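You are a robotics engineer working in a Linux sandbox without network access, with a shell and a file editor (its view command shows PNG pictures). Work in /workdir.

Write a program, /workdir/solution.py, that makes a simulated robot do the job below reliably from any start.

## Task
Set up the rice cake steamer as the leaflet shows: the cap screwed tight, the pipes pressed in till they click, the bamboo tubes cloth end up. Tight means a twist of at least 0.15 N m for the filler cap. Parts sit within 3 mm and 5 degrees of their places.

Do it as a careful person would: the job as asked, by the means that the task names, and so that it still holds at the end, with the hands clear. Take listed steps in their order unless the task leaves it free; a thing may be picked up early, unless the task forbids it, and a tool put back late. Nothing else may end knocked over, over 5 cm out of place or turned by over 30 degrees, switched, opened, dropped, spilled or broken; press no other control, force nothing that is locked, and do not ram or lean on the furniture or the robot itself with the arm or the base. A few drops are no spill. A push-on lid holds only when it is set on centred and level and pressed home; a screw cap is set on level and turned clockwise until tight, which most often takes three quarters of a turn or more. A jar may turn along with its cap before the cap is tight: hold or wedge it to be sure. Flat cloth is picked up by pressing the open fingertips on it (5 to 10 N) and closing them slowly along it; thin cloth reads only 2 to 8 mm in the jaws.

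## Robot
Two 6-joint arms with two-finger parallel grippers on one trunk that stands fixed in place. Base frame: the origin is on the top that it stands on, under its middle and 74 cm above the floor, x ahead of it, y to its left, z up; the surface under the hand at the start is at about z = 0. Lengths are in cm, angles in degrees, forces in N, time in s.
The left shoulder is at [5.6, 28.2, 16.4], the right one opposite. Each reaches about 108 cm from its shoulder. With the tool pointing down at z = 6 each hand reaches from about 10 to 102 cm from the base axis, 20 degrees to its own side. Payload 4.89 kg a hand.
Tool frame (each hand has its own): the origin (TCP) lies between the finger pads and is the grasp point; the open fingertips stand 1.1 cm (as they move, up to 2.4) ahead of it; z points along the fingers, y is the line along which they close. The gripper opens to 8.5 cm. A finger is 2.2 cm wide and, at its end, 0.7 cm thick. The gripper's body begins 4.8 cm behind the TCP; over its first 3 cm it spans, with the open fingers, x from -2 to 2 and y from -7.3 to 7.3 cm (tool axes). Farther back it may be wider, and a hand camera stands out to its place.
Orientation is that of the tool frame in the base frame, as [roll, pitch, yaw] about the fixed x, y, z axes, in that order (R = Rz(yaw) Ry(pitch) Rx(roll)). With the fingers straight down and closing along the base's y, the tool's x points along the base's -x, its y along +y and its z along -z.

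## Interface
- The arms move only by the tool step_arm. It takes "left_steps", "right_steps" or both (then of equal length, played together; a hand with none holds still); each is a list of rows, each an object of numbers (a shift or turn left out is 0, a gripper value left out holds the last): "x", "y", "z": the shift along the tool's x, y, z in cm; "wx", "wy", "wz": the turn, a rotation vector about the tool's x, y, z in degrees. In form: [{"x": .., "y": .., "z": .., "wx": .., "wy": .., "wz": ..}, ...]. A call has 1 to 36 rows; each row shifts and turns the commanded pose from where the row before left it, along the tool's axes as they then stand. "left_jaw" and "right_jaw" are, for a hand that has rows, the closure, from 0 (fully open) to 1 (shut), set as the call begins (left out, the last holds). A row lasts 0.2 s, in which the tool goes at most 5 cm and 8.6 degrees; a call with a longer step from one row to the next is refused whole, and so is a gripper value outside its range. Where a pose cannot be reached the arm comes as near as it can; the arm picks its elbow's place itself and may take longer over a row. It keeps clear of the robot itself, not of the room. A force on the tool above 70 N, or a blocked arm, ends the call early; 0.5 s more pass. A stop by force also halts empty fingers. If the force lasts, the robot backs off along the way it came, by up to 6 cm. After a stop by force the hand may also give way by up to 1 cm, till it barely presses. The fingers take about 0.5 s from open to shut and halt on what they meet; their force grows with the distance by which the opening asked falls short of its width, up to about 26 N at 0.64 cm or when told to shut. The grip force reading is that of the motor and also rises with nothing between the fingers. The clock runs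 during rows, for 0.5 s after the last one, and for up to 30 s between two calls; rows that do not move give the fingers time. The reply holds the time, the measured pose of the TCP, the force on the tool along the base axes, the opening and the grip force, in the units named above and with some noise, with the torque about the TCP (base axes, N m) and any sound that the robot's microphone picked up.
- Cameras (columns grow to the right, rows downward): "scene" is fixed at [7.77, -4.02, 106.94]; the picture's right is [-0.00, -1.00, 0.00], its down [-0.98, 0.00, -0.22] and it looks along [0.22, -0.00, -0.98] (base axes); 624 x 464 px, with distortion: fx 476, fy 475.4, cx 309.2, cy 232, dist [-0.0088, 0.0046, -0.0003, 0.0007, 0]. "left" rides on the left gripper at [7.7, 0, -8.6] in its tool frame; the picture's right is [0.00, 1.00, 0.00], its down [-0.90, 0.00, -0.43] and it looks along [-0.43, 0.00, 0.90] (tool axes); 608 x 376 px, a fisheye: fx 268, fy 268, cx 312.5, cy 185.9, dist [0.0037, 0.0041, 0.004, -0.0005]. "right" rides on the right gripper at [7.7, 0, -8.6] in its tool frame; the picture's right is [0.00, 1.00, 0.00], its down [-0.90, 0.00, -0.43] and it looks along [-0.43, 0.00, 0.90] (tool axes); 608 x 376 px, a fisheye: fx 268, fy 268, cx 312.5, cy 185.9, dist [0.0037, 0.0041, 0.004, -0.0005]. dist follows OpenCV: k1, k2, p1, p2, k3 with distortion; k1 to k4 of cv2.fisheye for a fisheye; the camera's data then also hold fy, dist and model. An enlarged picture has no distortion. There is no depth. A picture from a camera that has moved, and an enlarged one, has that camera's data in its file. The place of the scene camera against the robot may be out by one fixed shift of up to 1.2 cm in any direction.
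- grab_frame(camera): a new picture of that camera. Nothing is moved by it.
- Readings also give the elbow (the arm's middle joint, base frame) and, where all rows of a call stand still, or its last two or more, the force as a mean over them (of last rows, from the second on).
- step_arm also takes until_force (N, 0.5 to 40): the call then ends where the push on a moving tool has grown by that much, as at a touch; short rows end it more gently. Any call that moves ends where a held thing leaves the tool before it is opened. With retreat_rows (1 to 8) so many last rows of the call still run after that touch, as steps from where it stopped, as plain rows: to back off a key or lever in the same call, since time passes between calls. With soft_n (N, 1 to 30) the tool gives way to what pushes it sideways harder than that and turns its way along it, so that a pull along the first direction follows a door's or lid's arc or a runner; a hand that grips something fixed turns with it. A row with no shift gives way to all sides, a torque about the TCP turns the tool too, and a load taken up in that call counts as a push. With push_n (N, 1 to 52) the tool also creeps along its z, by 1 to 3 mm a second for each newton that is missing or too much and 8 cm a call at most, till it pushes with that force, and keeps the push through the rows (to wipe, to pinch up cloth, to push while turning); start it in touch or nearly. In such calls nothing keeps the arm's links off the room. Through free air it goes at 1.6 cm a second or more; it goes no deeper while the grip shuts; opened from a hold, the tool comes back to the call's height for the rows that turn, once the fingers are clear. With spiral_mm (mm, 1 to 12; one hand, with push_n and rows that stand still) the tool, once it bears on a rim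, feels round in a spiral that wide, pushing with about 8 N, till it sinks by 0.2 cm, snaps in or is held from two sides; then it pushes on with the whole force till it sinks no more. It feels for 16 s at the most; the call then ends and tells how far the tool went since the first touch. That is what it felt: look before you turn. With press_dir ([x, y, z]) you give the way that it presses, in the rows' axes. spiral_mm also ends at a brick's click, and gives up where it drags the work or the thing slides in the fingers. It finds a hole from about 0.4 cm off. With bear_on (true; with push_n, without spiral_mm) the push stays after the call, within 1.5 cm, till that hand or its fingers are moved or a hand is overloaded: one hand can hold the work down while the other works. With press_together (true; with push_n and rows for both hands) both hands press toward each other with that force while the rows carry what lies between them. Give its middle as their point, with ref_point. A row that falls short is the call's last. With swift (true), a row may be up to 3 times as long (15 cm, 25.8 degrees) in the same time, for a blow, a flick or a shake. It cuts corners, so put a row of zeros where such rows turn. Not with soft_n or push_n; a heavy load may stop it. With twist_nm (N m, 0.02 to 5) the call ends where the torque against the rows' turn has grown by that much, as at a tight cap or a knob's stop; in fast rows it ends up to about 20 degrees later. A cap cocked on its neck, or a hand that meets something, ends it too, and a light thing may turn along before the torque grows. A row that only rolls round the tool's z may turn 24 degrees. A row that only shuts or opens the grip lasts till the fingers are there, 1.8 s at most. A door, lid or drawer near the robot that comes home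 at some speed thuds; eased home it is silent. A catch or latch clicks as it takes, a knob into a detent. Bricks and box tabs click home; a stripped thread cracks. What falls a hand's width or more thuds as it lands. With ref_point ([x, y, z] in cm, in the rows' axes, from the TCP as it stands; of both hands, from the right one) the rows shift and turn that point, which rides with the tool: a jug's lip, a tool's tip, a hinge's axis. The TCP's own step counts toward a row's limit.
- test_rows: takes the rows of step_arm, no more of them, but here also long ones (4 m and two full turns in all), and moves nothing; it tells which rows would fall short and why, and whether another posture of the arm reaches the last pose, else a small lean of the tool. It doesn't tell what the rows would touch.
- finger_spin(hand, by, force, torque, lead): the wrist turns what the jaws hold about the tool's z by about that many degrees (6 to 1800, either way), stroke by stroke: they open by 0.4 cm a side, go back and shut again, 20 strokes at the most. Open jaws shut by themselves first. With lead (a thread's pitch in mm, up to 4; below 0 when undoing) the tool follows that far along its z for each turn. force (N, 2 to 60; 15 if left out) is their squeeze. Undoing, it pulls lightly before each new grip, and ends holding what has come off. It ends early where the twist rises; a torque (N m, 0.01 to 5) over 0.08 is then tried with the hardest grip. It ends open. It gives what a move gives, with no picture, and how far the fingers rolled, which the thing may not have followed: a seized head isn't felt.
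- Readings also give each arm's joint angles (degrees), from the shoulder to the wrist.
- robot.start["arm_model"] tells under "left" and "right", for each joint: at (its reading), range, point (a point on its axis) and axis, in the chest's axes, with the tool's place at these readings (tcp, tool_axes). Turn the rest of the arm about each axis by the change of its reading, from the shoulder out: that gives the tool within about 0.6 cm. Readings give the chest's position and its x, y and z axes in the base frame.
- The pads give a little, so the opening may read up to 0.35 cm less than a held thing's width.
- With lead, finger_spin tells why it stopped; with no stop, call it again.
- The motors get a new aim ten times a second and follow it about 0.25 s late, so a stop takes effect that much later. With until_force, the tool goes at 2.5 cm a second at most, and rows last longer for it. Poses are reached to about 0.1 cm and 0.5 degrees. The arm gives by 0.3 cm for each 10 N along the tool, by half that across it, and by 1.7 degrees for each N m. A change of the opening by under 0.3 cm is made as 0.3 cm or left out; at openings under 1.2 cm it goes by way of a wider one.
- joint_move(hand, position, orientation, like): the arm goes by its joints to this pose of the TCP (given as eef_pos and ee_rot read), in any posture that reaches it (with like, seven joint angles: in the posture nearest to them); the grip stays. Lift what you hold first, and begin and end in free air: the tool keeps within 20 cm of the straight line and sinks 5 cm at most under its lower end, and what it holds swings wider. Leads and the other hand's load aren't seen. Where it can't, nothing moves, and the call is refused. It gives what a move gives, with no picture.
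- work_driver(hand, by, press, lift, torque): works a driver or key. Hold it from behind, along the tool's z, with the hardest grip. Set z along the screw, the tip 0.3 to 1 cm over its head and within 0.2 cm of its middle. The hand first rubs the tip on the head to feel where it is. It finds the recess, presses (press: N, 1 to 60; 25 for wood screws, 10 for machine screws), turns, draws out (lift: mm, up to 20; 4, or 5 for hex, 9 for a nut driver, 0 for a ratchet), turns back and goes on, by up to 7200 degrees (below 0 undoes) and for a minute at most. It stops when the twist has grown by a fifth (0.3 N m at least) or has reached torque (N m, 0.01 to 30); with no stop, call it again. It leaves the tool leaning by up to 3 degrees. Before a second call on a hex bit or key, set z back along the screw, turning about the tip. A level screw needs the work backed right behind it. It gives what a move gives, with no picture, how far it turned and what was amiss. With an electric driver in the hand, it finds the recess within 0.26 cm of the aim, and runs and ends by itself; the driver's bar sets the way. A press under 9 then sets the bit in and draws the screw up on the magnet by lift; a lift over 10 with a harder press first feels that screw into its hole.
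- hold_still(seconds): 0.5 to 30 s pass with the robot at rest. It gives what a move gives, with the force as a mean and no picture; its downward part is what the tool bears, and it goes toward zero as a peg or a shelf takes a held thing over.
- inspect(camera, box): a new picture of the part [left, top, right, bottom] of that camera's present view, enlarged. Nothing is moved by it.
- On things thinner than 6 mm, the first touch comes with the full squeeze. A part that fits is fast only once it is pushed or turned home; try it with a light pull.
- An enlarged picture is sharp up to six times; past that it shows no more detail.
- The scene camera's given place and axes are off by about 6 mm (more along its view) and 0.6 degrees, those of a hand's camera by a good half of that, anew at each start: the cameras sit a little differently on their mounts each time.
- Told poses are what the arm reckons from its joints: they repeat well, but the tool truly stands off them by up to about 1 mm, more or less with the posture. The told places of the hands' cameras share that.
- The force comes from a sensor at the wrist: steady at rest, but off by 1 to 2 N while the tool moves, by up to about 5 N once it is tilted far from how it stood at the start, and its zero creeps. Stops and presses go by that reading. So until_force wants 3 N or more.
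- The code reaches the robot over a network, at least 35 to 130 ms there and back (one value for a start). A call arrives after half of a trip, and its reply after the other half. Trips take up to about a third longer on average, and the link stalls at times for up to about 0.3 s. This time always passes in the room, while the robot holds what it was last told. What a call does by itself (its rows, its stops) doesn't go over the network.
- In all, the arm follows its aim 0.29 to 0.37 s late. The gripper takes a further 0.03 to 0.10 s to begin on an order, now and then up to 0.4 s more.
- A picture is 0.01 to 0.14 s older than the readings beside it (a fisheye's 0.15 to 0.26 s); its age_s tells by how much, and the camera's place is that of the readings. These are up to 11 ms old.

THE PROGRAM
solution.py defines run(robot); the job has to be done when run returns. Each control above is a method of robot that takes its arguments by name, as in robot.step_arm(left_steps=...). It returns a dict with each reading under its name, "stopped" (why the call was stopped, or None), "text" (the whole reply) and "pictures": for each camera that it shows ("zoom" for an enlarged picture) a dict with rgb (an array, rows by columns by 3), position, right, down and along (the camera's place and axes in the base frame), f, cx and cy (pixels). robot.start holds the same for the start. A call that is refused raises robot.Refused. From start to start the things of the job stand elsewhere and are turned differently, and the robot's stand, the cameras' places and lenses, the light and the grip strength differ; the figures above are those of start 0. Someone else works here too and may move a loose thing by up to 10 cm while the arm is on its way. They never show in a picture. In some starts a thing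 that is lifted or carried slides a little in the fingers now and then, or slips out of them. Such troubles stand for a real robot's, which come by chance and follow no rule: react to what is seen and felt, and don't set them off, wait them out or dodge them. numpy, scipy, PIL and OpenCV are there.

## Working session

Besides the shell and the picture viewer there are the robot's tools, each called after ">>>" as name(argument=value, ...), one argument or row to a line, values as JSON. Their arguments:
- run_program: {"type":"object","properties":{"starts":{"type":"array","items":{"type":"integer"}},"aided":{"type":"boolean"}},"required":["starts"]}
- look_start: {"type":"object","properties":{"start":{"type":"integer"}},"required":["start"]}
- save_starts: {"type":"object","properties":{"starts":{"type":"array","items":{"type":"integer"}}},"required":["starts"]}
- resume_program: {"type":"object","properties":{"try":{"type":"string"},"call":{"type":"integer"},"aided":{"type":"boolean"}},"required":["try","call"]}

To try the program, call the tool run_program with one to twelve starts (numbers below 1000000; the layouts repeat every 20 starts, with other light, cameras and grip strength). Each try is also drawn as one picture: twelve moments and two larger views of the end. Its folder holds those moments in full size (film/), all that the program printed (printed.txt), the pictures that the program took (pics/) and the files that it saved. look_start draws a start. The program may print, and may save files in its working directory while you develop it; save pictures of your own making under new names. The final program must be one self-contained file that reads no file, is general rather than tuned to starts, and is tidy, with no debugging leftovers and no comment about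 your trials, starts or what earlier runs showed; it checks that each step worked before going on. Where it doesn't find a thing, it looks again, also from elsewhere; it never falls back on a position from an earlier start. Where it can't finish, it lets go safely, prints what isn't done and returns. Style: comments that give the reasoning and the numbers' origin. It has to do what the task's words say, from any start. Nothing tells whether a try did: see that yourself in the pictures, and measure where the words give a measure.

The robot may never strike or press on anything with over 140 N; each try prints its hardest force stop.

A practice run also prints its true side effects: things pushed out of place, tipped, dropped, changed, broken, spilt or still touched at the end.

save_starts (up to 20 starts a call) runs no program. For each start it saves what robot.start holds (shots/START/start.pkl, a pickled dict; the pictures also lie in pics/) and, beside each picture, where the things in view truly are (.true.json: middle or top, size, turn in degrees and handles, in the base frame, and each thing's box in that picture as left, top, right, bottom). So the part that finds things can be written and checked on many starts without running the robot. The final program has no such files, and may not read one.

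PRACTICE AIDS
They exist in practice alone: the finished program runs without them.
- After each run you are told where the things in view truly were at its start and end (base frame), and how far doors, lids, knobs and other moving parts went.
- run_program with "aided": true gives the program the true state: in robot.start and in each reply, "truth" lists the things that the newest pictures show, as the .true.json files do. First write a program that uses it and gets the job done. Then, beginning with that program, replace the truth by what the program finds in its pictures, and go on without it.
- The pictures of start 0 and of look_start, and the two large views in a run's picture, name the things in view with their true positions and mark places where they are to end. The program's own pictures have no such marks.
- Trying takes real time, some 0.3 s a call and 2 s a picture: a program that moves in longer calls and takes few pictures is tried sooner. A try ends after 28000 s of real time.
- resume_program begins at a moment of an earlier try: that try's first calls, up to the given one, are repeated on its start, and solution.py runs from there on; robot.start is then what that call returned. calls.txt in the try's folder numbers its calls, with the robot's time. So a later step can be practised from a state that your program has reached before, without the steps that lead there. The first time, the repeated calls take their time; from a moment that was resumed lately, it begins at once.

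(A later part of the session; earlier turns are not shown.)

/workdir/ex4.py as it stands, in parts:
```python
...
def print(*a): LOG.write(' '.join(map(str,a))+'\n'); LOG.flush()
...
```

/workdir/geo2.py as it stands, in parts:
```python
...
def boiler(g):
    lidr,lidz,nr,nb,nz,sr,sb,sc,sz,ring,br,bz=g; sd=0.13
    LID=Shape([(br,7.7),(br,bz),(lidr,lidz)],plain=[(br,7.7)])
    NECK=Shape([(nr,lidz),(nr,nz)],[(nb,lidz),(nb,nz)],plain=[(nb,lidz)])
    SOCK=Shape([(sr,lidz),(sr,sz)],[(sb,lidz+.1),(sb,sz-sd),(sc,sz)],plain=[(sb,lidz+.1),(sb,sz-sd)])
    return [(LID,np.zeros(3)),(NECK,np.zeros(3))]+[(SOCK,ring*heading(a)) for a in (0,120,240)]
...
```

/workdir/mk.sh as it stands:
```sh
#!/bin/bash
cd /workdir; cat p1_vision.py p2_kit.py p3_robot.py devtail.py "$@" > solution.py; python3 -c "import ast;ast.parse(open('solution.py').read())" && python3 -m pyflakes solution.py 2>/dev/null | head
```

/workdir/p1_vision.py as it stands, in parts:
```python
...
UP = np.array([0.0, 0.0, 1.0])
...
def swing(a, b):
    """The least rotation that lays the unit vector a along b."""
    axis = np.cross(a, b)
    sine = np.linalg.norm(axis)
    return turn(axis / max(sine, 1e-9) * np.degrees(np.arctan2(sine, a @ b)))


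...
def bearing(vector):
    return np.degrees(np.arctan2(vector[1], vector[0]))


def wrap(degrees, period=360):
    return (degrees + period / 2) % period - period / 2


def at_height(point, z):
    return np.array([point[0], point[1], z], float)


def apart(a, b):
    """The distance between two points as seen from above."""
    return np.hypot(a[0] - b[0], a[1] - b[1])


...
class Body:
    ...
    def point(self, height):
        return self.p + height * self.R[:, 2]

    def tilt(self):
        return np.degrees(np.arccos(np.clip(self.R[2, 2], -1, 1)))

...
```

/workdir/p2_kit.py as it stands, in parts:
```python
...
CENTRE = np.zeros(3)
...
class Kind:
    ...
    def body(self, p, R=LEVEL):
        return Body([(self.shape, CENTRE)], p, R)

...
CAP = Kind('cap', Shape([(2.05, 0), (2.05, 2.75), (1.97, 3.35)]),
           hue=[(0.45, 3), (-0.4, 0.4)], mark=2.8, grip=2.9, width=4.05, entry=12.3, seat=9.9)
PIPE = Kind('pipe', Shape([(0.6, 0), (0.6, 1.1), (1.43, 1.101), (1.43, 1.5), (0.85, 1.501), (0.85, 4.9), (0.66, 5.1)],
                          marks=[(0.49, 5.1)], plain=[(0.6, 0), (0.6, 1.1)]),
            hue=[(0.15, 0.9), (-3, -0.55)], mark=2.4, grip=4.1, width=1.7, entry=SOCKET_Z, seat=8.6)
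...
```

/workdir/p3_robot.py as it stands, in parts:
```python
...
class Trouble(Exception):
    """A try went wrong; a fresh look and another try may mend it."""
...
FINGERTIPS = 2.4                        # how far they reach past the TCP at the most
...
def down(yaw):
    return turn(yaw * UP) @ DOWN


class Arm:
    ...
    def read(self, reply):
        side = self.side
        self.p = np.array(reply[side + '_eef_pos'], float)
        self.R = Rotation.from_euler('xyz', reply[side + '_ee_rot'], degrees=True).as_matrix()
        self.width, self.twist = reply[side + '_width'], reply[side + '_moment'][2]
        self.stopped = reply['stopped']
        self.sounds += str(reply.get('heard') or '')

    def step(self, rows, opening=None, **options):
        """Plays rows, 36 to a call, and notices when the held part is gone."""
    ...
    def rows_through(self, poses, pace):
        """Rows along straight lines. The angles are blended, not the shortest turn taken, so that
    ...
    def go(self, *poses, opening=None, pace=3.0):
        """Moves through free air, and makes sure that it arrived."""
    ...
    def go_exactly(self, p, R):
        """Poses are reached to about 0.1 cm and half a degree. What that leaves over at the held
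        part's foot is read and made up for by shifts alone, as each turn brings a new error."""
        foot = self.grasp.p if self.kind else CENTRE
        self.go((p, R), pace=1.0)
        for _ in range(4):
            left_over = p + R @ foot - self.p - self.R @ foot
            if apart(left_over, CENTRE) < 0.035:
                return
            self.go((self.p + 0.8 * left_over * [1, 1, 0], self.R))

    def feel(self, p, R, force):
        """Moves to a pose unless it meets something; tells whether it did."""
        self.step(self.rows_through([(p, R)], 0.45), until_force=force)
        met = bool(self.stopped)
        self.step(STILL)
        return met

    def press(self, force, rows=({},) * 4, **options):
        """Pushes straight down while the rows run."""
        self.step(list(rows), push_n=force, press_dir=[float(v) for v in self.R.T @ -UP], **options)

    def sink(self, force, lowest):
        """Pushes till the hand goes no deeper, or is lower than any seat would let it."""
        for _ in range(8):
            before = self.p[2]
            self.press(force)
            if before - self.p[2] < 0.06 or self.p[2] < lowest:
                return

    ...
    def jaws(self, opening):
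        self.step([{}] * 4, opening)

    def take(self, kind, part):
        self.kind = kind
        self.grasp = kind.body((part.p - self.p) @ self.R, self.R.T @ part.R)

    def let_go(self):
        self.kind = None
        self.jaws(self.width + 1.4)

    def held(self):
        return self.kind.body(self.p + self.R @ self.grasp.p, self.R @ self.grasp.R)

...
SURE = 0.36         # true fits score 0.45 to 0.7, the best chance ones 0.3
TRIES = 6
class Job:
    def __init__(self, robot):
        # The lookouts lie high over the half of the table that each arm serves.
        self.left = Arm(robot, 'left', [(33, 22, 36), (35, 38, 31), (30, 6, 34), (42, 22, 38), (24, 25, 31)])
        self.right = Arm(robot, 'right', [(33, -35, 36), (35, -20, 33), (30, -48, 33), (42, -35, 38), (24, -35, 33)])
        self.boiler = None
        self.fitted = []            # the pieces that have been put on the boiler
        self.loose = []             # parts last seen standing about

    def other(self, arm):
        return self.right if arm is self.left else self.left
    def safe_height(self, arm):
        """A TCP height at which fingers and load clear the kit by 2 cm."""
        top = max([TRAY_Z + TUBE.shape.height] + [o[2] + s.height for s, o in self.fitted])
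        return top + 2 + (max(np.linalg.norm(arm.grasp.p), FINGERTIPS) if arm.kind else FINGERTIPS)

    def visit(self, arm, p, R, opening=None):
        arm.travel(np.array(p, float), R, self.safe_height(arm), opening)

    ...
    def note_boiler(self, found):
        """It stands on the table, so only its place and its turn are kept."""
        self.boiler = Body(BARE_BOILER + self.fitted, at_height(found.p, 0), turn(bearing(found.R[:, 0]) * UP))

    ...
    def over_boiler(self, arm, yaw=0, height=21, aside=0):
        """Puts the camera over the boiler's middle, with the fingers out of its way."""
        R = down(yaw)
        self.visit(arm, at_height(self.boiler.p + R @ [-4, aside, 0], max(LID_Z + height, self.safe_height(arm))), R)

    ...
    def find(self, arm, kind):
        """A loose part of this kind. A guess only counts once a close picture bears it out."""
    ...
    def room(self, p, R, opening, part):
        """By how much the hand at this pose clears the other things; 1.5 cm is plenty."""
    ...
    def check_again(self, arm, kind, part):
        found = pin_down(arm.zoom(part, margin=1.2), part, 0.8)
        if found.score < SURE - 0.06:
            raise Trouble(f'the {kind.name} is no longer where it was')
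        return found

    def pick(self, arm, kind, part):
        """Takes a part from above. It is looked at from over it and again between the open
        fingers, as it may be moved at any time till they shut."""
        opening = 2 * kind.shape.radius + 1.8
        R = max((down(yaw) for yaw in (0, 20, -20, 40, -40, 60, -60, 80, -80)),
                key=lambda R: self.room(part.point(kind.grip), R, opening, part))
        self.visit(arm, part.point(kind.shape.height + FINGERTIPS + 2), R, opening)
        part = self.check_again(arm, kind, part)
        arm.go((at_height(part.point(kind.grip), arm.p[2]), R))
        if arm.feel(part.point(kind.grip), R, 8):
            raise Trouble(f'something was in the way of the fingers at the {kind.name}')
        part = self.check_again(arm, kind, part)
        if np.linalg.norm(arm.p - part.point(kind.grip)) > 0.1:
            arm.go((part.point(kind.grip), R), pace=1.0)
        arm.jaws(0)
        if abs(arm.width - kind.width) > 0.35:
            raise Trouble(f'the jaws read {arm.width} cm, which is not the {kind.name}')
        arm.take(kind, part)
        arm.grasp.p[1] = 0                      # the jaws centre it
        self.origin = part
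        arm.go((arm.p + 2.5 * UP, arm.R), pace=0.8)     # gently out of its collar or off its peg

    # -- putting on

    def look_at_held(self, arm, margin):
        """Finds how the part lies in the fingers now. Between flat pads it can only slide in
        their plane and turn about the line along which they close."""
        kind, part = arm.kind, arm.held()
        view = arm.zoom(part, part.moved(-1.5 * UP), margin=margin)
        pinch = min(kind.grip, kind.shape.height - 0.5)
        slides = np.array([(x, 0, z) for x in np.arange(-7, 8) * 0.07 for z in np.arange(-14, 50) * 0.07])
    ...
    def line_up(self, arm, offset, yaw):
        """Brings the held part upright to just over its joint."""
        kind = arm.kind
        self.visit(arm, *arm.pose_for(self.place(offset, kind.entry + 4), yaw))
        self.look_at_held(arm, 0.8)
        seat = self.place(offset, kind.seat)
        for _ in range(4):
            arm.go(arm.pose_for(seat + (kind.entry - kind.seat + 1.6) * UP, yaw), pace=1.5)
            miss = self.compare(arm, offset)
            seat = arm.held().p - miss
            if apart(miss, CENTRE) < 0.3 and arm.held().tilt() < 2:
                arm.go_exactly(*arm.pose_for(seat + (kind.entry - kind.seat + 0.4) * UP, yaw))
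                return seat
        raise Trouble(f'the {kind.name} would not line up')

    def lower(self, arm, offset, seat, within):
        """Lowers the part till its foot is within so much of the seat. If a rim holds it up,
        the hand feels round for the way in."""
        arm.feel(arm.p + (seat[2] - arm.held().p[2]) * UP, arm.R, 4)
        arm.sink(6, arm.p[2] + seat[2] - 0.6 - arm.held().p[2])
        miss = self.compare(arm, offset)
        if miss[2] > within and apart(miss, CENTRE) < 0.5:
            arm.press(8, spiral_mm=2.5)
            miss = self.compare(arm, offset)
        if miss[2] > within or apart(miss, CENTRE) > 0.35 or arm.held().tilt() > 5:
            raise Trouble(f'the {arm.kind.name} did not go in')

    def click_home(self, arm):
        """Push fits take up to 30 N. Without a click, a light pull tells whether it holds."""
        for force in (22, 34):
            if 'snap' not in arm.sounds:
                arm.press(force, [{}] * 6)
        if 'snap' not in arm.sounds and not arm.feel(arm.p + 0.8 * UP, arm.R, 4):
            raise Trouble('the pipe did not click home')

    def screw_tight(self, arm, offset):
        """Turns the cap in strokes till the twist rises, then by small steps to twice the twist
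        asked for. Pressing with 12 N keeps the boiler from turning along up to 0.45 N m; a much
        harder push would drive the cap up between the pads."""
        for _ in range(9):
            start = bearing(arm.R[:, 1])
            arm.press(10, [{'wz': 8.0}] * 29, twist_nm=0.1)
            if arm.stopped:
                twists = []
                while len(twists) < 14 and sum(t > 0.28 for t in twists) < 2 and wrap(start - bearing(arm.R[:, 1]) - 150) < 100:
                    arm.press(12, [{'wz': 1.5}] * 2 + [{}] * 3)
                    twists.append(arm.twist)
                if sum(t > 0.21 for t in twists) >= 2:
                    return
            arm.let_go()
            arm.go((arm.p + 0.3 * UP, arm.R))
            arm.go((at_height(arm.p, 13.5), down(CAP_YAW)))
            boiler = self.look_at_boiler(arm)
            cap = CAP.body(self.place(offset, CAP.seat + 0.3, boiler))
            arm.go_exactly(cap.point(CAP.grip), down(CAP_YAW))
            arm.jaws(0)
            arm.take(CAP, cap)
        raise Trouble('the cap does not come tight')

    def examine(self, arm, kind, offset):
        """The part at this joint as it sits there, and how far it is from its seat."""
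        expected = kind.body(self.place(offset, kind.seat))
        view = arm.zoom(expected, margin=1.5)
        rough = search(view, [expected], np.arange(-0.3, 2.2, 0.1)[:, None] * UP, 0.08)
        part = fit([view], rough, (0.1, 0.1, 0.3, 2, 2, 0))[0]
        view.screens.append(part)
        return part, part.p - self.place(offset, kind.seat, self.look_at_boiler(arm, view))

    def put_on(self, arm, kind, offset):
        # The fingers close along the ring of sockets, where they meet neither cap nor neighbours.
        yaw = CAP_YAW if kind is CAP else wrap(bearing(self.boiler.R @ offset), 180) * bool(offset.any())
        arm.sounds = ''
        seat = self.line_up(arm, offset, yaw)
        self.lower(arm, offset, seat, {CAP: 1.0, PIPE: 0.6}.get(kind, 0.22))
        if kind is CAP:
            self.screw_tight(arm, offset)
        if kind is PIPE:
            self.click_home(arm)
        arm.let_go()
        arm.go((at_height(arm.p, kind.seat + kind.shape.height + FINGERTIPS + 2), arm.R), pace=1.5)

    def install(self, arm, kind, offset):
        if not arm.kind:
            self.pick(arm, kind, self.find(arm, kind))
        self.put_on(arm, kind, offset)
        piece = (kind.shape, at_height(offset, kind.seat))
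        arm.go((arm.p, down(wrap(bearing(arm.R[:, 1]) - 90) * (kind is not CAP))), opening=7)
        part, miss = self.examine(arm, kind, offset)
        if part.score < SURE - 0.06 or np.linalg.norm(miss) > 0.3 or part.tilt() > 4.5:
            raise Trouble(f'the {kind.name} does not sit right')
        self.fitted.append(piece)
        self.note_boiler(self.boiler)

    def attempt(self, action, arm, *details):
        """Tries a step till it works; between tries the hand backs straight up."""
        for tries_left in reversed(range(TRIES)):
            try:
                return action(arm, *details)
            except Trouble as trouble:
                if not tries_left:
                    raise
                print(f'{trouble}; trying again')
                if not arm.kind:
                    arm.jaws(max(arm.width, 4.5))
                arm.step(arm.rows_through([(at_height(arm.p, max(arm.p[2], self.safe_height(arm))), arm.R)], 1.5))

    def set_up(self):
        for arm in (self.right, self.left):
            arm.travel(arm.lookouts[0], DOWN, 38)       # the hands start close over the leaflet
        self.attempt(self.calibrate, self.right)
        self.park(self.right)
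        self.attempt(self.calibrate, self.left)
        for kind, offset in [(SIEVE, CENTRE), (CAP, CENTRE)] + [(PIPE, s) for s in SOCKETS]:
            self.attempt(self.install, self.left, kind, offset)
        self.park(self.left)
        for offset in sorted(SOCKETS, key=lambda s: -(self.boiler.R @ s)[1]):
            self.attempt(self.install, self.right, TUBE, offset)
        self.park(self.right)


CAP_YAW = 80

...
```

```bash
cd /workdir; grep -v "fit " runs/014_start33/log.txt | sed -n 22,92p | cut -c1-200
```

```text
[31]    step l 2 {} [25.82, 20.0, 4.99] [179.9, 0.0, 179.8] F [0.0, -0.3, 0.6] Mz 0.0 w 4.92 0.0 
[33]    step l 3 {} [25.9, 19.9, 5.16] [179.9, 0.0, -179.7] F [-0.2, 0.4, -0.2] Mz 0.0 w 4.92 0.1 
[34]    step l 4 {'left_jaw': 1.0} [25.9, 19.9, 5.15] [179.9, 0.0, -179.7] F [0.1, -0.1, 0.1] Mz 0.0 w 1.15 32.6 
[35]    step l 6 {} [25.88, 19.88, 7.64] [179.9, -0.4, -179.7] F [0.0, 0.3, 0.1] Mz -0.02 w 1.15 32.7 
[35] pick sieve grasp [0.05 0.   4.73] [-0.01  0.   -1.  ]
[36]    step l 17 {} [30.29, -7.36, 19.61] [-179.9, 0.7, 179.9] F [0.3, 0.4, 0.2] Mz -0.01 w 1.15 33.4 
[37] look_at_held sieve grasp [ 0.06 -0.02  4.74] axis [-1.07 -0.16] p [30.29 -7.39 14.87] tilt 0.4 sc 0.53 sieve err [ 0.1  -0.09 -0.03] ttilt 1 tfoot 14.9 tyaw -102.0
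[38]    step l 4 {} [30.23, -7.36, 17.28] [180.0, 1.2, -179.6] F [0.2, -0.1, 0.3] Mz 0.01 w 1.15 33.4 
[39] look_at_held sieve grasp [0.1  0.04 4.7 ] axis [-1.2 -0.3] p [30.23 -7.32 12.58] tilt 0.3 sc 0.48 sieve err [ 0.03 -0.03 -0.02] ttilt 1 tfoot 12.5 tyaw -101.0
[40] compare sieve [-0.04  0.07  3.69]
[41]    step l 4 {} [30.3, -7.43, 15.94] [-180.0, 1.2, 179.9] F [0.2, 0.0, 0.2] Mz 0.0 w 1.15 33.1 
[42]    step l 6 {'until_force': 4} [30.29, -7.4, 13.67] [-180.0, 1.2, 179.9] F [0.1, -0.2, 0.5] Mz 0.0 w 1.15 33.1 
[43]    step l 2 {} [30.29, -7.4, 13.67] [-180.0, 1.2, 179.9] F [0.8, -0.4, 0.1] Mz 0.01 w 1.15 33.2 
[44]    step l 4 {'push_n': 6} [30.29, -7.4, 13.6] [-179.9, 1.1, 179.8] F [-0.6, 0.7, 5.6] Mz -0.01 w 1.15 33.0 
[45]    step l 4 {'push_n': 6} [30.29, -7.4, 13.6] [-179.9, 1.1, 179.8] F [-1.0, 1.5, 7.7] Mz -0.01 w 1.15 32.5 
[46] look_at_held sieve grasp [ 0.1  -0.02  4.71] axis [-1.23 -0.29] p [30.28 -7.43  8.89] tilt 0.2 sc 0.47 sieve err [ 0.09 -0.03 -0.01] ttilt 0 tfoot 8.9 tyaw -102.0
[47] compare sieve [ 0.01 -0.01  0.01]
[48]    step l 4 {'left_jaw': 0.7} [30.29, -7.4, 13.6] [-179.9, 1.2, 179.9] F [-0.2, -0.2, 0.4] Mz 0.0 w 2.55 0.1 
[49]    step l 5 {} [30.27, -7.37, 16.44] [-179.9, 1.1, 179.9] F [-0.1, 0.2, -0.3] Mz -0.01 w 2.55 0.1 
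[50]    step l 3 {'left_jaw': 0.17647058823529416} [30.28, -7.38, 16.43] [-180.0, 0.2, 179.9] F [0.1, 0.5, -0.3] Mz -0.02 w 7.04 0.1 
[52] examine sieve miss [ 0.02 -0.01 -0.05] p [30.3  -7.41  8.85] tilt 0.4 sc 0.52 sieve err [ 0.11 -0.01 -0.05] ttilt 0 tfoot 8.9 tyaw -102.0
[52] install sieve OK
[53]    step l 20 {'left_jaw': 0.0} [33.11, 22.05, 35.94] [-179.9, -0.1, 179.9] F [0.3, -0.4, -0.2] Mz -0.02 w 8.51 0.1 
[55] surface 1.0
[55] find p [27.7  29.78  0.38] tilt 0.3 sc 0.56 cap err [-0.01 -0.02 -0.05] ttilt 0 tfoot 0.4 tyaw -101.0
[56]    step l 14 {'left_jaw': 0.3058823529411765} [27.65, 29.72, 8.14] [-179.9, -0.1, 179.8] F [-0.1, 0.1, 0.4] Mz 0.01 w 5.91 0.1 
[57] TROUBLE in pick the cap is no longer where it was
[57] TROUBLE in install the cap is no longer where it was
[58]    step l 4 {'left_jaw': 0.30470588235294116} [27.65, 29.72, 8.14] [-179.9, -0.1, 179.9] F [-0.2, 0.2, 0.1] Mz 0.01 w 5.91 0.1 
[59]    step l 6 {} [27.62, 29.73, 16.71] [-179.9, -0.1, 179.9] F [-0.1, 0.4, 0.2] Mz -0.02 w 5.91 0.1 
[60]    step l 14 {'left_jaw': 0.0} [33.13, 21.98, 36.03] [-179.9, -0.1, 179.8] F [-0.3, 0.1, 0.2] Mz 0.0 w 8.51 0.2 
[62] surface 1.0
[62] find p [26.34 21.59  0.47] tilt 0.2 sc 0.57 cap err [-0.05 -0.02  0.05] ttilt 0 tfoot 0.4 tyaw -100.0
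[63]    step l 13 {'left_jaw': 0.3058823529411765} [26.39, 21.59, 8.21] [180.0, -0.1, -179.7] F [0.0, -0.2, 0.1] Mz 0.02 w 5.91 0.1 
[65]    step l 3 {} [26.38, 21.59, 8.21] [-180.0, -0.1, 179.8] F [-0.1, -0.3, 0.2] Mz 0.02 w 5.91 0.0 
[66]    step l 11 {'until_force': 8} [26.44, 21.57, 3.27] [-180.0, 0.3, -179.7] F [0.0, -0.4, 0.7] Mz 0.0 w 5.91 0.1 
[67]    step l 2 {} [26.44, 21.58, 3.28] [-180.0, 0.3, -179.7] F [-0.1, -0.1, 0.3] Mz 0.0 w 5.91 0.0 
[69]    step l 4 {'left_jaw': 1.0} [26.44, 21.58, 3.28] [-180.0, 0.3, -179.7] F [0.0, 0.0, 0.2] Mz -0.01 w 4.05 32.3 
[70]    step l 6 {} [26.4, 21.58, 5.76] [-180.0, 0.3, -179.7] F [0.3, 0.6, -0.2] Mz -0.02 w 4.05 32.4 
[70] pick cap grasp [0.  0.  2.9] [ 0.  0. -1.]
[71]    step l 19 {} [30.21, -7.41, 19.15] [180.0, -0.1, -100.2] F [0.1, 0.4, -0.2] Mz 0.01 w 4.05 32.8 
[72] look_at_held cap grasp [-0.06  0.02  2.94] axis [0.49 0.05] p [30.2  -7.36 16.21] tilt 0.4 sc 0.46 cap err [-0.    0.03 -0.12] ttilt 1 tfoot 16.3 tyaw -21.0
[73]    step l 4 {} [30.28, -7.48, 16.84] [180.0, -0.6, -100.2] F [-0.1, 0.0, 0.2] Mz 0.01 w 4.05 32.0 
[74] look_at_held cap grasp [-0.04  0.03  2.92] axis [0.48 0.07] p [30.25 -7.46 13.92] tilt 0.1 sc 0.48 cap err [ 0.05  0.04 -0.1 ] ttilt 1 tfoot 14.0 tyaw -21.0
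[75] compare cap [-0.02 -0.04  4.04]
[76]    step l 4 {} [30.27, -7.46, 15.57] [179.5, -0.6, -99.7] F [0.3, 0.2, 0.2] Mz 0.0 w 4.05 32.3 
[77]    step l 3 {} [30.27, -7.46, 15.58] [179.5, -0.6, -99.7] F [0.6, 0.5, 0.2] Mz 0.0 w 4.05 33.1 
[78]    step l 3 {} [30.39, -7.38, 15.58] [179.5, -0.6, -99.7] F [-0.6, 0.3, -0.3] Mz 0.0 w 4.05 32.4 
[79]    step l 3 {} [30.4, -7.47, 15.56] [179.5, -0.6, -99.7] F [-0.2, 0.5, 0.1] Mz 0.01 w 4.05 32.6 
[80]    step l 3 {} [30.29, -7.45, 15.57] [179.5, -0.6, -99.7] F [-0.3, 0.1, 0.2] Mz 0.0 w 4.05 32.3 
[81]    step l 7 {'until_force': 4} [30.28, -7.43, 13.44] [179.6, -0.7, -99.7] F [-0.1, 0.0, 1.0] Mz -0.01 w 4.05 32.5 ['stopped in row 7 (left hand): the force on the tool changed by as much']
[82]    step l 2 {} [30.28, -7.43, 13.45] [179.7, -0.6, -99.7] F [-0.2, -0.2, 0.8] Mz -0.02 w 4.05 32.3 
[83]    step l 4 {'push_n': 6} [30.28, -7.43, 13.44] [179.6, -0.6, -99.7] F [-1.1, 1.0, 5.6] Mz 0.0 w 4.05 32.1 
[84] look_at_held cap grasp [-0.06  0.    2.94] axis [1.06 0.19] p [30.26 -7.4  10.5 ] tilt 0.5 sc 0.47 cap err [ 0.07 -0.01 -0.13] ttilt 0 tfoot 10.6 tyaw -20.0
[85] compare cap [0.01 0.09 0.64]
[86]    step l 29 {'push_n': 10, 'twist_nm': 0.1} [30.3, -7.49, 13.24] [-179.9, 0.3, 28.4] F [-1.0, 1.8, 9.6] Mz 0.04 w 4.05 32.6 
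[87]    step l 4 {'left_jaw': 0.35882352941176476} [30.3, -7.49, 13.24] [-179.9, 0.4, 28.4] F [0.2, -0.1, 0.3] Mz 0.0 w 5.45 0.0 
[88]    step l 3 {} [30.3, -7.46, 13.14] [-179.9, 0.4, 28.4] F [0.0, -0.2, 0.6] Mz 0.0 w 5.45 0.0 
[89]    step l 32 {} [30.22, -7.46, 13.45] [-179.8, 0.0, -100.0] F [-0.4, -0.4, 0.5] Mz -0.01 w 5.45 0.0 
[91]    step l 3 {} [30.25, -7.45, 13.06] [179.7, -0.1, -100.1] F [0.0, -0.1, -0.3] Mz 0.01 w 5.45 0.1 
[92]    step l 4 {'left_jaw': 1.0} [30.28, -7.46, 13.09] [179.8, -0.1, -100.1] F [0.0, 0.1, 0.5] Mz -0.02 w 4.07 33.1 
[93]    step l 29 {'push_n': 10, 'twist_nm': 0.1} [30.29, -7.47, 12.89] [-179.9, 0.2, 28.1] F [-2.0, 2.0, 10.3] Mz 0.03 w 4.07 32.9 
[94]    step l 4 {'left_jaw': 0.3564705882352941} [30.29, -7.47, 12.89] [-179.9, 0.2, 28.0] F [0.3, 0.1, 0.5] Mz 0.0 w 5.47 0.1 
[95]    step l 3 {} [30.28, -7.47, 12.83] [-179.9, 0.2, 28.0] F [0.0, 0.0, 0.4] Mz 0.01 w 5.47 0.0 
[96]    step l 32 {} [30.3, -7.46, 13.41] [-179.8, -0.1, -100.4] F [0.1, -0.4, -0.1] Mz -0.01 w 5.47 0.0 
[98]    step l 3 {} [30.18, -7.45, 13.12] [-179.8, -0.1, -100.0] F [-0.1, 0.1, -0.1] Mz -0.01 w 5.47 0.1 
[99]    step l 3 {} [30.27, -7.48, 13.1] [-179.8, -0.1, -100.0] F [-0.1, -0.5, 0.2] Mz -0.01 w 5.47 0.1 
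[100]    step l 4 {'left_jaw': 1.0} [30.25, -7.52, 13.12] [179.9, -0.1, -99.9] F [0.3, -0.1, 0.2] Mz 0.0 w 4.07 32.4 
[101]    step l 29 {'push_n': 10, 'twist_nm': 0.1} [30.31, -7.49, 12.94] [180.0, -0.2, 28.2] F [-1.6, 5.1, 10.4] Mz 0.03 w 4.07 32.8 
[102]    step l 4 {'left_jaw': 0.3564705882352941} [30.31, -7.49, 12.94] [180.0, -0.1, 28.2] F [-0.2, -0.5, 0.1] Mz -0.01 w 5.47 0.1 
[103]    step l 3 {} [30.31, -7.49, 12.94] [180.0, -0.1, 28.2] F [0.0, -0.8, 0.7] Mz 0.0 w 5.47 0.1 
```

```bash
cd /workdir; python3 - <<'EOF'
s=open('p3_robot.py').read()
s=s.replace('''        for _ in range(4):
            left_over = p + R @ foot - self.p - self.R @ foot
            if apart(left_over, CENTRE) < 0.035:
                return
            self.go((self.p + 0.8 * left_over''','''        for _ in range(3):
            left_over = p + R @ foot - self.p - self.R @ foot
            if apart(left_over, CENTRE) < 0.05:
                return
            self.go((self.p + 0.7 * left_over''')
a=s.index("    def pick(self"); b=s.index("    # -- putting on")
s=s[:a]+'''    def grip(self, arm, kind, part, yaws):
        """Takes hold of a part from above. It is looked at from over it and again between the
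        open fingers, as it may be moved at any time till they shut."""
        opening = 2 * kind.shape.radius + 1.8
        R = max((swing(UP, part.R[:, 2]) @ down(yaw) for yaw in yaws),
                key=lambda R: self.room(part.point(kind.grip), R, opening, part))
        self.visit(arm, part.point(kind.shape.height + FINGERTIPS + 2), R, opening)
        part = self.check_again(arm, kind, part)
        arm.go((part.point(kind.shape.height + FINGERTIPS + 1), R))
        if arm.feel(part.point(kind.grip), R, 8):
            raise Trouble(f'something was in the way of the fingers at the {kind.name}')
        part = self.check_again(arm, kind, part)
        if np.linalg.norm(arm.p - part.point(kind.grip)) > 0.12:
            arm.go((part.point(kind.grip), R), pace=1.0)
        arm.shut_on(kind, part)

    def pick(self, arm, kind, part):
        self.grip(arm, kind, part, (0, 20, -20, 40, -40, 60, -60, 80, -80))
        self.origin = part
        arm.go((arm.p + 2.5 * UP, arm.R), pace=0.8)     # gently out of its collar or off its peg

'''+s[b:]
s=s.replace('''    def let_go(self):''','''    def shut_on(self, kind, part):
        self.jaws(0)
        if abs(self.width - kind.width) > 0.35:
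            raise Trouble(f'the jaws read {self.width} cm, which is not the {kind.name}')
        self.take(kind, part)
        self.grasp.p[1] = 0                     # the jaws centre it

    def let_go(self):''')
a=s.index("    def screw_tight(self"); b=s.index("    def examine(self")
s=s[:a]+'''    def screw_tight(self, arm):
        """Turns the cap in strokes till the twist rises, then by small steps to twice the twist
        asked for. Pressing with 12 N keeps the boiler from turning along up to 0.45 N m; a much
        harder push would drive the cap up between the pads."""
        rising = False
        for _ in range(9):
            start, twists = arm.held().p, []
            if not rising:
                arm.press(10, [{'wz': 8.0}] * 25, twist_nm=0.1)
                rising = bool(arm.stopped)
            while rising and len(twists) < 13 and sum(t > 0.28 for t in twists) < 2:
                arm.press(12, [{'wz': 1.5}] * 2 + [{}] * 3)
                twists.append(arm.twist)
            if sum(t > 0.21 for t in twists) >= 2:
                return
            rising = sum(t > 0.1 for t in twists[-3:]) >= 2
            # A small offset of the hand runs round in a stroke, so the axis is the mean of both ends.
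            cap = CAP.body(at_height((start + arm.held().p) / 2, max(CAP.seat, start[2] - 0.17)))
            arm.let_go()
            arm.go((cap.point(CAP.grip + 0.3), down(CAP_YAW)))
            arm.go_exactly(cap.point(CAP.grip), down(CAP_YAW))
            arm.shut_on(CAP, cap)
        raise Trouble('the cap does not come tight')

'''+s[b:]
a=s.index("    def put_on(self"); b=s.index("    def set_up(self")
s=s[:a]+'''    def install(self, arm, kind, offset):
        # The fingers close along the ring of sockets, where they meet neither cap nor neighbours.
        yaw = CAP_YAW if kind is CAP else wrap(bearing(self.boiler.R @ offset), 180) * bool(offset.any())
        if not arm.kind and self.at_joint:
            self.over_boiler(arm)
            part, miss = self.examine(arm, kind, offset)
            self.at_joint = part.score > SURE
            if self.at_joint:
                self.grip(arm, kind, part, [yaw])
        if not arm.kind:
            self.pick(arm, kind, self.find(arm, kind))
        if not self.at_joint:
            arm.sounds = ''
            self.line_up(arm, offset, yaw)
            self.at_joint = True
        self.lower(arm, offset, {CAP: 1.0, PIPE: 0.6}.get(kind, 0.22))
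        if kind is CAP:
            self.screw_tight(arm)
        if kind is PIPE:
            self.click_home(arm)
        arm.let_go()
        above = at_height(arm.p, kind.seat + kind.shape.height + FINGERTIPS + 2)
        arm.go((above, arm.R), (above, down(0 if kind is CAP else yaw)), pace=1.5)
        arm.jaws(7)
        part, miss = self.examine(arm, kind, offset)
        if part.score < SURE - 0.06 or np.linalg.norm(miss) > 0.3 or part.tilt() > 4.5:
            raise Trouble(f'the {kind.name} does not sit right')
        self.fitted.append((kind.shape, at_height(offset, kind.seat)))
        self.note_boiler(self.boiler)
        self.at_joint = False

    def back_off(self, arm):
        """Straight up. A part that is fast in its joint is let go, or the boiler would come too."""
        if arm.kind and self.at_joint:
            self.at_joint = arm.feel(arm.p + 4 * UP, arm.R, 4)
            if self.at_joint:
                arm.let_go()
        if not arm.kind:
            arm.jaws(max(arm.width, 3))
        arm.step(arm.rows_through([(at_height(arm.p, max(arm.p[2], self.safe_height(arm))), arm.R)], 1.5))

    def attempt(self, action, arm, *details):
        """Tries a step till it works."""
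        for tries_left in reversed(range(TRIES)):
            try:
                return action(arm, *details)
            except Trouble as trouble:
                if not tries_left:
                    raise
                print(f'{trouble}; trying again')
                self.back_off(arm)

'''+s[b:]
s=s.replace('''    def lower(self, arm, offset, seat, within):''','''    def lower(self, arm, offset, within):''')
s=s.replace('''        arm.feel(arm.p + (seat[2] - arm.held().p[2]) * UP, arm.R, 4)
        arm.sink(6, arm.p[2] + seat[2] - 0.6 - arm.held().p[2])
''','''        home = arm.p + (arm.kind.seat - arm.held().p[2]) * UP
        arm.feel(home, arm.R, 4)
        arm.sink(6, home[2] - 0.6)
''')
s=s.replace("yaw))\n                return seat\n","yaw))\n                return\n")
s=s.replace("        self.loose = []             # parts last seen standing about\n","        self.loose = []             # parts last seen standing about\n        self.at_joint = False       # whether the part in work has been brought to its joint\n")
s=s.replace("CAP_YAW = 80","CAP_YAW = 85")
open('p3_robot.py','w').write(s)
EOF
./mk.sh
```

```text
(no output)
```

>>> run_program(
  starts=[0,22,33,25],
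  aided=true,
)

```text
start 0: the program ran to its end; ended at 478 s after 281 calls; force stops 2, the hardest at 100 N; side effects: bumbong pipe is still touched; picture: runs/015_start0/film.png
truly, at the start (base frame, cm): tin boiler middle [28.2, -9.5, 5.5], turned -90.0 degrees; bamboo tube middle [34.0, -29.0, 6.4], turned -90.0 degrees; bamboo tube middle [34.0, -37.5, 6.4], turned -90.0 degrees; bamboo tube middle [34.0, -46.0, 6.4], turned -90.0 degrees; filler sieve middle [27.0, 20.8, 2.1], turned -100.0 degrees; steam pipe middle [40.1, 32.2, 3.1], turned -100.0 degrees; steam pipe middle [38.7, 23.8, 3.1], turned -100.0 degrees; steam pipe middle [37.2, 15.4, 3.1], turned -100.0 degrees; filler cap middle [28.7, 30.6, 2.1], turned -100.0 degrees; steamer leaflet middle [60.6, -8.4, 13.3], turned -90.0 degrees; beige parts tray middle [34.7, 24.5, 0.8], turned -100.0 degrees; yellow t-shirt middle [46.0, 53.3, 2.6], its own corners (two of the hem, then the upper outer ends) [[42.5, 55.0, 0.2], [41.1, 53.1, 0.2], [45.9, 44.7, 0.1], [37.3, 63.0, 0.1]], the middle of its top edge [47.0, 58.7, 0.2], 24% lying open; beige peg tray middle [34.0, -37.5, 1.1], turned -90.0 degrees
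truly, at the end (base frame, cm): tin boiler middle [28.7, -9.6, 5.5], turned -91.0 degrees; bamboo tube middle [34.0, -29.0, 6.4], turned -90.0 degrees; bamboo tube middle [34.0, -37.5, 6.4], turned -90.0 degrees; bamboo tube middle [34.0, -46.0, 6.4], turned -90.0 degrees; steam pipe middle [34.7, -9.6, 11.2], turned -102.0 degrees; steam pipe middle [25.8, -4.1, 16.3], turned -161.0 degrees; steam pipe middle [25.7, -4.3, 11.2], turned -167.0 degrees; filler cap middle [28.7, -9.6, 11.6], turned 116.0 degrees; beige parts tray middle [34.7, 24.5, 0.8], turned -100.0 degrees; steamer leaflet middle [60.6, -8.4, 13.3], turned -90.0 degrees; beige peg tray middle [34.0, -37.5, 1.1], turned -90.0 degrees
the pipe would not line up; trying again
the pipe did not go in; trying again
the pipe does not sit right; trying again
the pipe did not go in; trying again
the left hand fell short of [26. -4. 15.]; trying again
gave up: the left hand fell short of [26. -4. 15.]

start 22: the program ran to its end; ended at 325 s after 188 calls; force stops 5, the hardest at 99 N; side effects: bumbong pipe is still touched; picture: runs/015_start22/film.png
truly, at the start (base frame, cm): tin boiler middle [36.2, 1.9, 5.5], turned -93.0 degrees; bamboo tube middle [35.2, -20.3, 6.4], turned -84.0 degrees; bamboo tube middle [36.1, -28.7, 6.4], turned -84.0 degrees; bamboo tube middle [37.1, -37.2, 6.4], turned -84.0 degrees; filler sieve middle [32.2, 30.4, 2.1], turned -100.0 degrees; steam pipe middle [45.4, 41.8, 3.1], turned -100.0 degrees; steam pipe middle [43.9, 33.5, 3.1], turned -100.0 degrees; steam pipe middle [42.5, 25.1, 3.1], turned -100.0 degrees; filler cap middle [33.9, 40.3, 2.1], turned -100.0 degrees; beige parts tray middle [40.0, 34.2, 0.8], turned -100.0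 degrees; steamer leaflet middle [65.6, 1.6, 13.3], turned -90.0 degrees; yellow t-shirt middle [51.0, 63.3, 2.6], its own corners (two of the hem, then the upper outer ends) [[47.5, 65.0, 0.2], [46.1, 63.1, 0.2], [50.9, 54.6, 0.1], [42.3, 73.0, 0.1]], the middle of its top edge [52.0, 68.6, 0.2], 24% lying open; beige peg tray middle [36.1, -28.7, 1.1], turned -84.0 degrees
truly, at the end (base frame, cm): tin boiler middle [36.3, 1.8, 5.5], turned -93.0 degrees; bamboo tube middle [35.2, -20.3, 6.4], turned -84.0 degrees; bamboo tube middle [36.1, -28.7, 6.4], turned -84.0 degrees; bamboo tube middle [37.1, -37.2, 6.4], turned -84.0 degrees; steam pipe middle [42.3, 1.5, 11.2], turned -103.0 degrees; steam pipe middle [43.9, 33.5, 3.1], turned -100.0 degrees; steam pipe middle [42.2, 1.4, 16.3], turned -104.0 degrees; filler cap middle [36.3, 1.8, 11.6], turned 165.0 degrees; steamer leaflet middle [65.6, 1.6, 13.3], turned -90.0 degrees; beige peg tray middle [36.1, -28.7, 1.1], turned -84.0 degrees; beige parts tray middle [40.0, 34.2, 0.8], turned -100.0 degrees
the pipe does not sit right; trying again
the left hand fell short of [42.  1. 15.]; trying again
the left hand fell short of [42.  1. 15.]; trying again
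the left hand fell short of [42.  1. 15.]; trying again
the left hand fell short of [42.  1. 15.]; trying again
gave up: the left hand fell short of [42.  1. 15.]

start 33: the program ran to its end; ended at 750 s after 588 calls; force stops 0; side effects: none; picture: runs/015_start33/film.png
truly, at the start (base frame, cm): tin boiler middle [30.3, -7.4, 5.5], turned -88.0 degrees; bamboo tube middle [31.7, -31.7, 6.4], turned -89.0 degrees; bamboo tube middle [31.8, -40.2, 6.4], turned -89.0 degrees; bamboo tube middle [31.9, -48.7, 6.4], turned -89.0 degrees; filler sieve middle [25.8, 20.0, 2.1], turned -101.0 degrees; steam pipe middle [39.2, 31.1, 3.1], turned -101.0 degrees; steam pipe middle [37.5, 22.7, 3.1], turned -101.0 degrees; steam pipe middle [35.9, 14.4, 3.1], turned -101.0 degrees; filler cap middle [27.7, 29.8, 2.1], turned -101.0 degrees; steamer leaflet middle [60.6, -8.4, 13.3], turned -90.0 degrees; yellow t-shirt middle [46.0, 53.3, 2.6], its own corners (two of the hem, then the upper outer ends) [[42.5, 55.0, 0.2], [41.1, 53.1, 0.2], [45.9, 44.6, 0.1], [37.3, 63.0, 0.1]], the middle of its top edge [47.0, 58.6, 0.2], 24% lying open; beige parts tray middle [33.6, 23.5, 0.8], turned -101.0 degrees
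truly, at the end (base frame, cm): tin boiler middle [30.4, -7.4, 5.5], turned -94.0 degrees; bamboo tube middle [31.7, -31.7, 6.4], turned -89.0 degrees; bamboo tube middle [27.7, -2.0, 16.1], turned 167.0 degrees; bamboo tube middle [36.4, -7.9, 16.1], turned -93.0 degrees; steam pipe middle [27.0, -12.4, 11.2], turned -46.0 degrees; steam pipe middle [36.4, -7.8, 11.2], turned -105.0 degrees; steam pipe middle [27.8, -2.0, 11.2], turned -165.0 degrees; filler cap middle [30.4, -7.4, 11.6], turned 158.0 degrees; beige peg tray middle [31.8, -40.2, 1.1], turned -89.0 degrees; beige parts tray middle [33.6, 23.5, 0.8], turned -101.0 degrees
the boiler was not where it had been; trying again
the boiler was not where it had been; trying again
the pipe did not go in; trying again
the pipe did not go in; trying again
no loose tube is to be seen; trying again
no loose tube is to be seen; trying again
no loose tube is to be seen; trying again
no loose tube is to be seen; trying again
no loose tube is to be seen; trying again
gave up: no loose tube is to be seen

start 25: the program ran to its end; ended at 676 s after 418 calls; force stops 0; side effects: none; picture: runs/015_start25/film.png
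truly, at the start (base frame, cm): tin boiler middle [35.7, 2.3, 5.5], turned -88.0 degrees; bamboo tube middle [35.1, -21.2, 6.4], turned -84.0 degrees; bamboo tube middle [36.0, -29.6, 6.4], turned -84.0 degrees; bamboo tube middle [36.9, -38.1, 6.4], turned -84.0 degrees; filler sieve middle [31.0, 31.2, 2.1], turned -98.0 degrees; steam pipe middle [43.7, 43.0, 3.1], turned -98.0 degrees; steam pipe middle [42.6, 34.6, 3.1], turned -98.0 degrees; steam pipe middle [41.4, 26.2, 3.1], turned -98.0 degrees; filler cap middle [32.4, 41.1, 2.1], turned -98.0 degrees; steamer leaflet middle [65.6, 1.6, 13.3], turned -90.0 degrees; beige parts tray middle [38.6, 35.2, 0.8], turned -98.0 degrees; yellow t-shirt middle [51.0, 63.3, 2.6], its own corners (two of the hem, then the upper outer ends) [[47.5, 65.0, 0.2], [46.1, 63.1, 0.2], [50.9, 54.6, 0.1], [42.3, 73.0, 0.1]], the middle of its top edge [52.0, 68.6, 0.2], 24% lying open
truly, at the end (base frame, cm): tin boiler middle [35.6, 2.4, 5.5], turned -89.0 degrees; bamboo tube middle [41.6, 2.6, 16.1], turned -110.0 degrees; bamboo tube middle [32.7, -2.9, 16.1], turned -22.0 degrees; bamboo tube middle [32.5, 7.6, 16.1], turned -126.0 degrees; steam pipe middle [41.6, 2.6, 11.2], turned -97.0 degrees; steam pipe middle [32.5, 7.5, 11.2], turned -160.0 degrees; steam pipe middle [32.7, -2.8, 11.2], turned -37.0 degrees; filler cap middle [35.6, 2.4, 11.6], turned 166.0 degrees; beige peg tray middle [36.0, -29.6, 1.1], turned -84.0 degrees; beige parts tray middle [38.6, 35.1, 0.8], turned -98.0 degrees
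the pipe does not sit right; trying again
the pipe does not sit right; trying again
the pipe does not sit right; trying again
the pipe does not sit right; trying again
done
```

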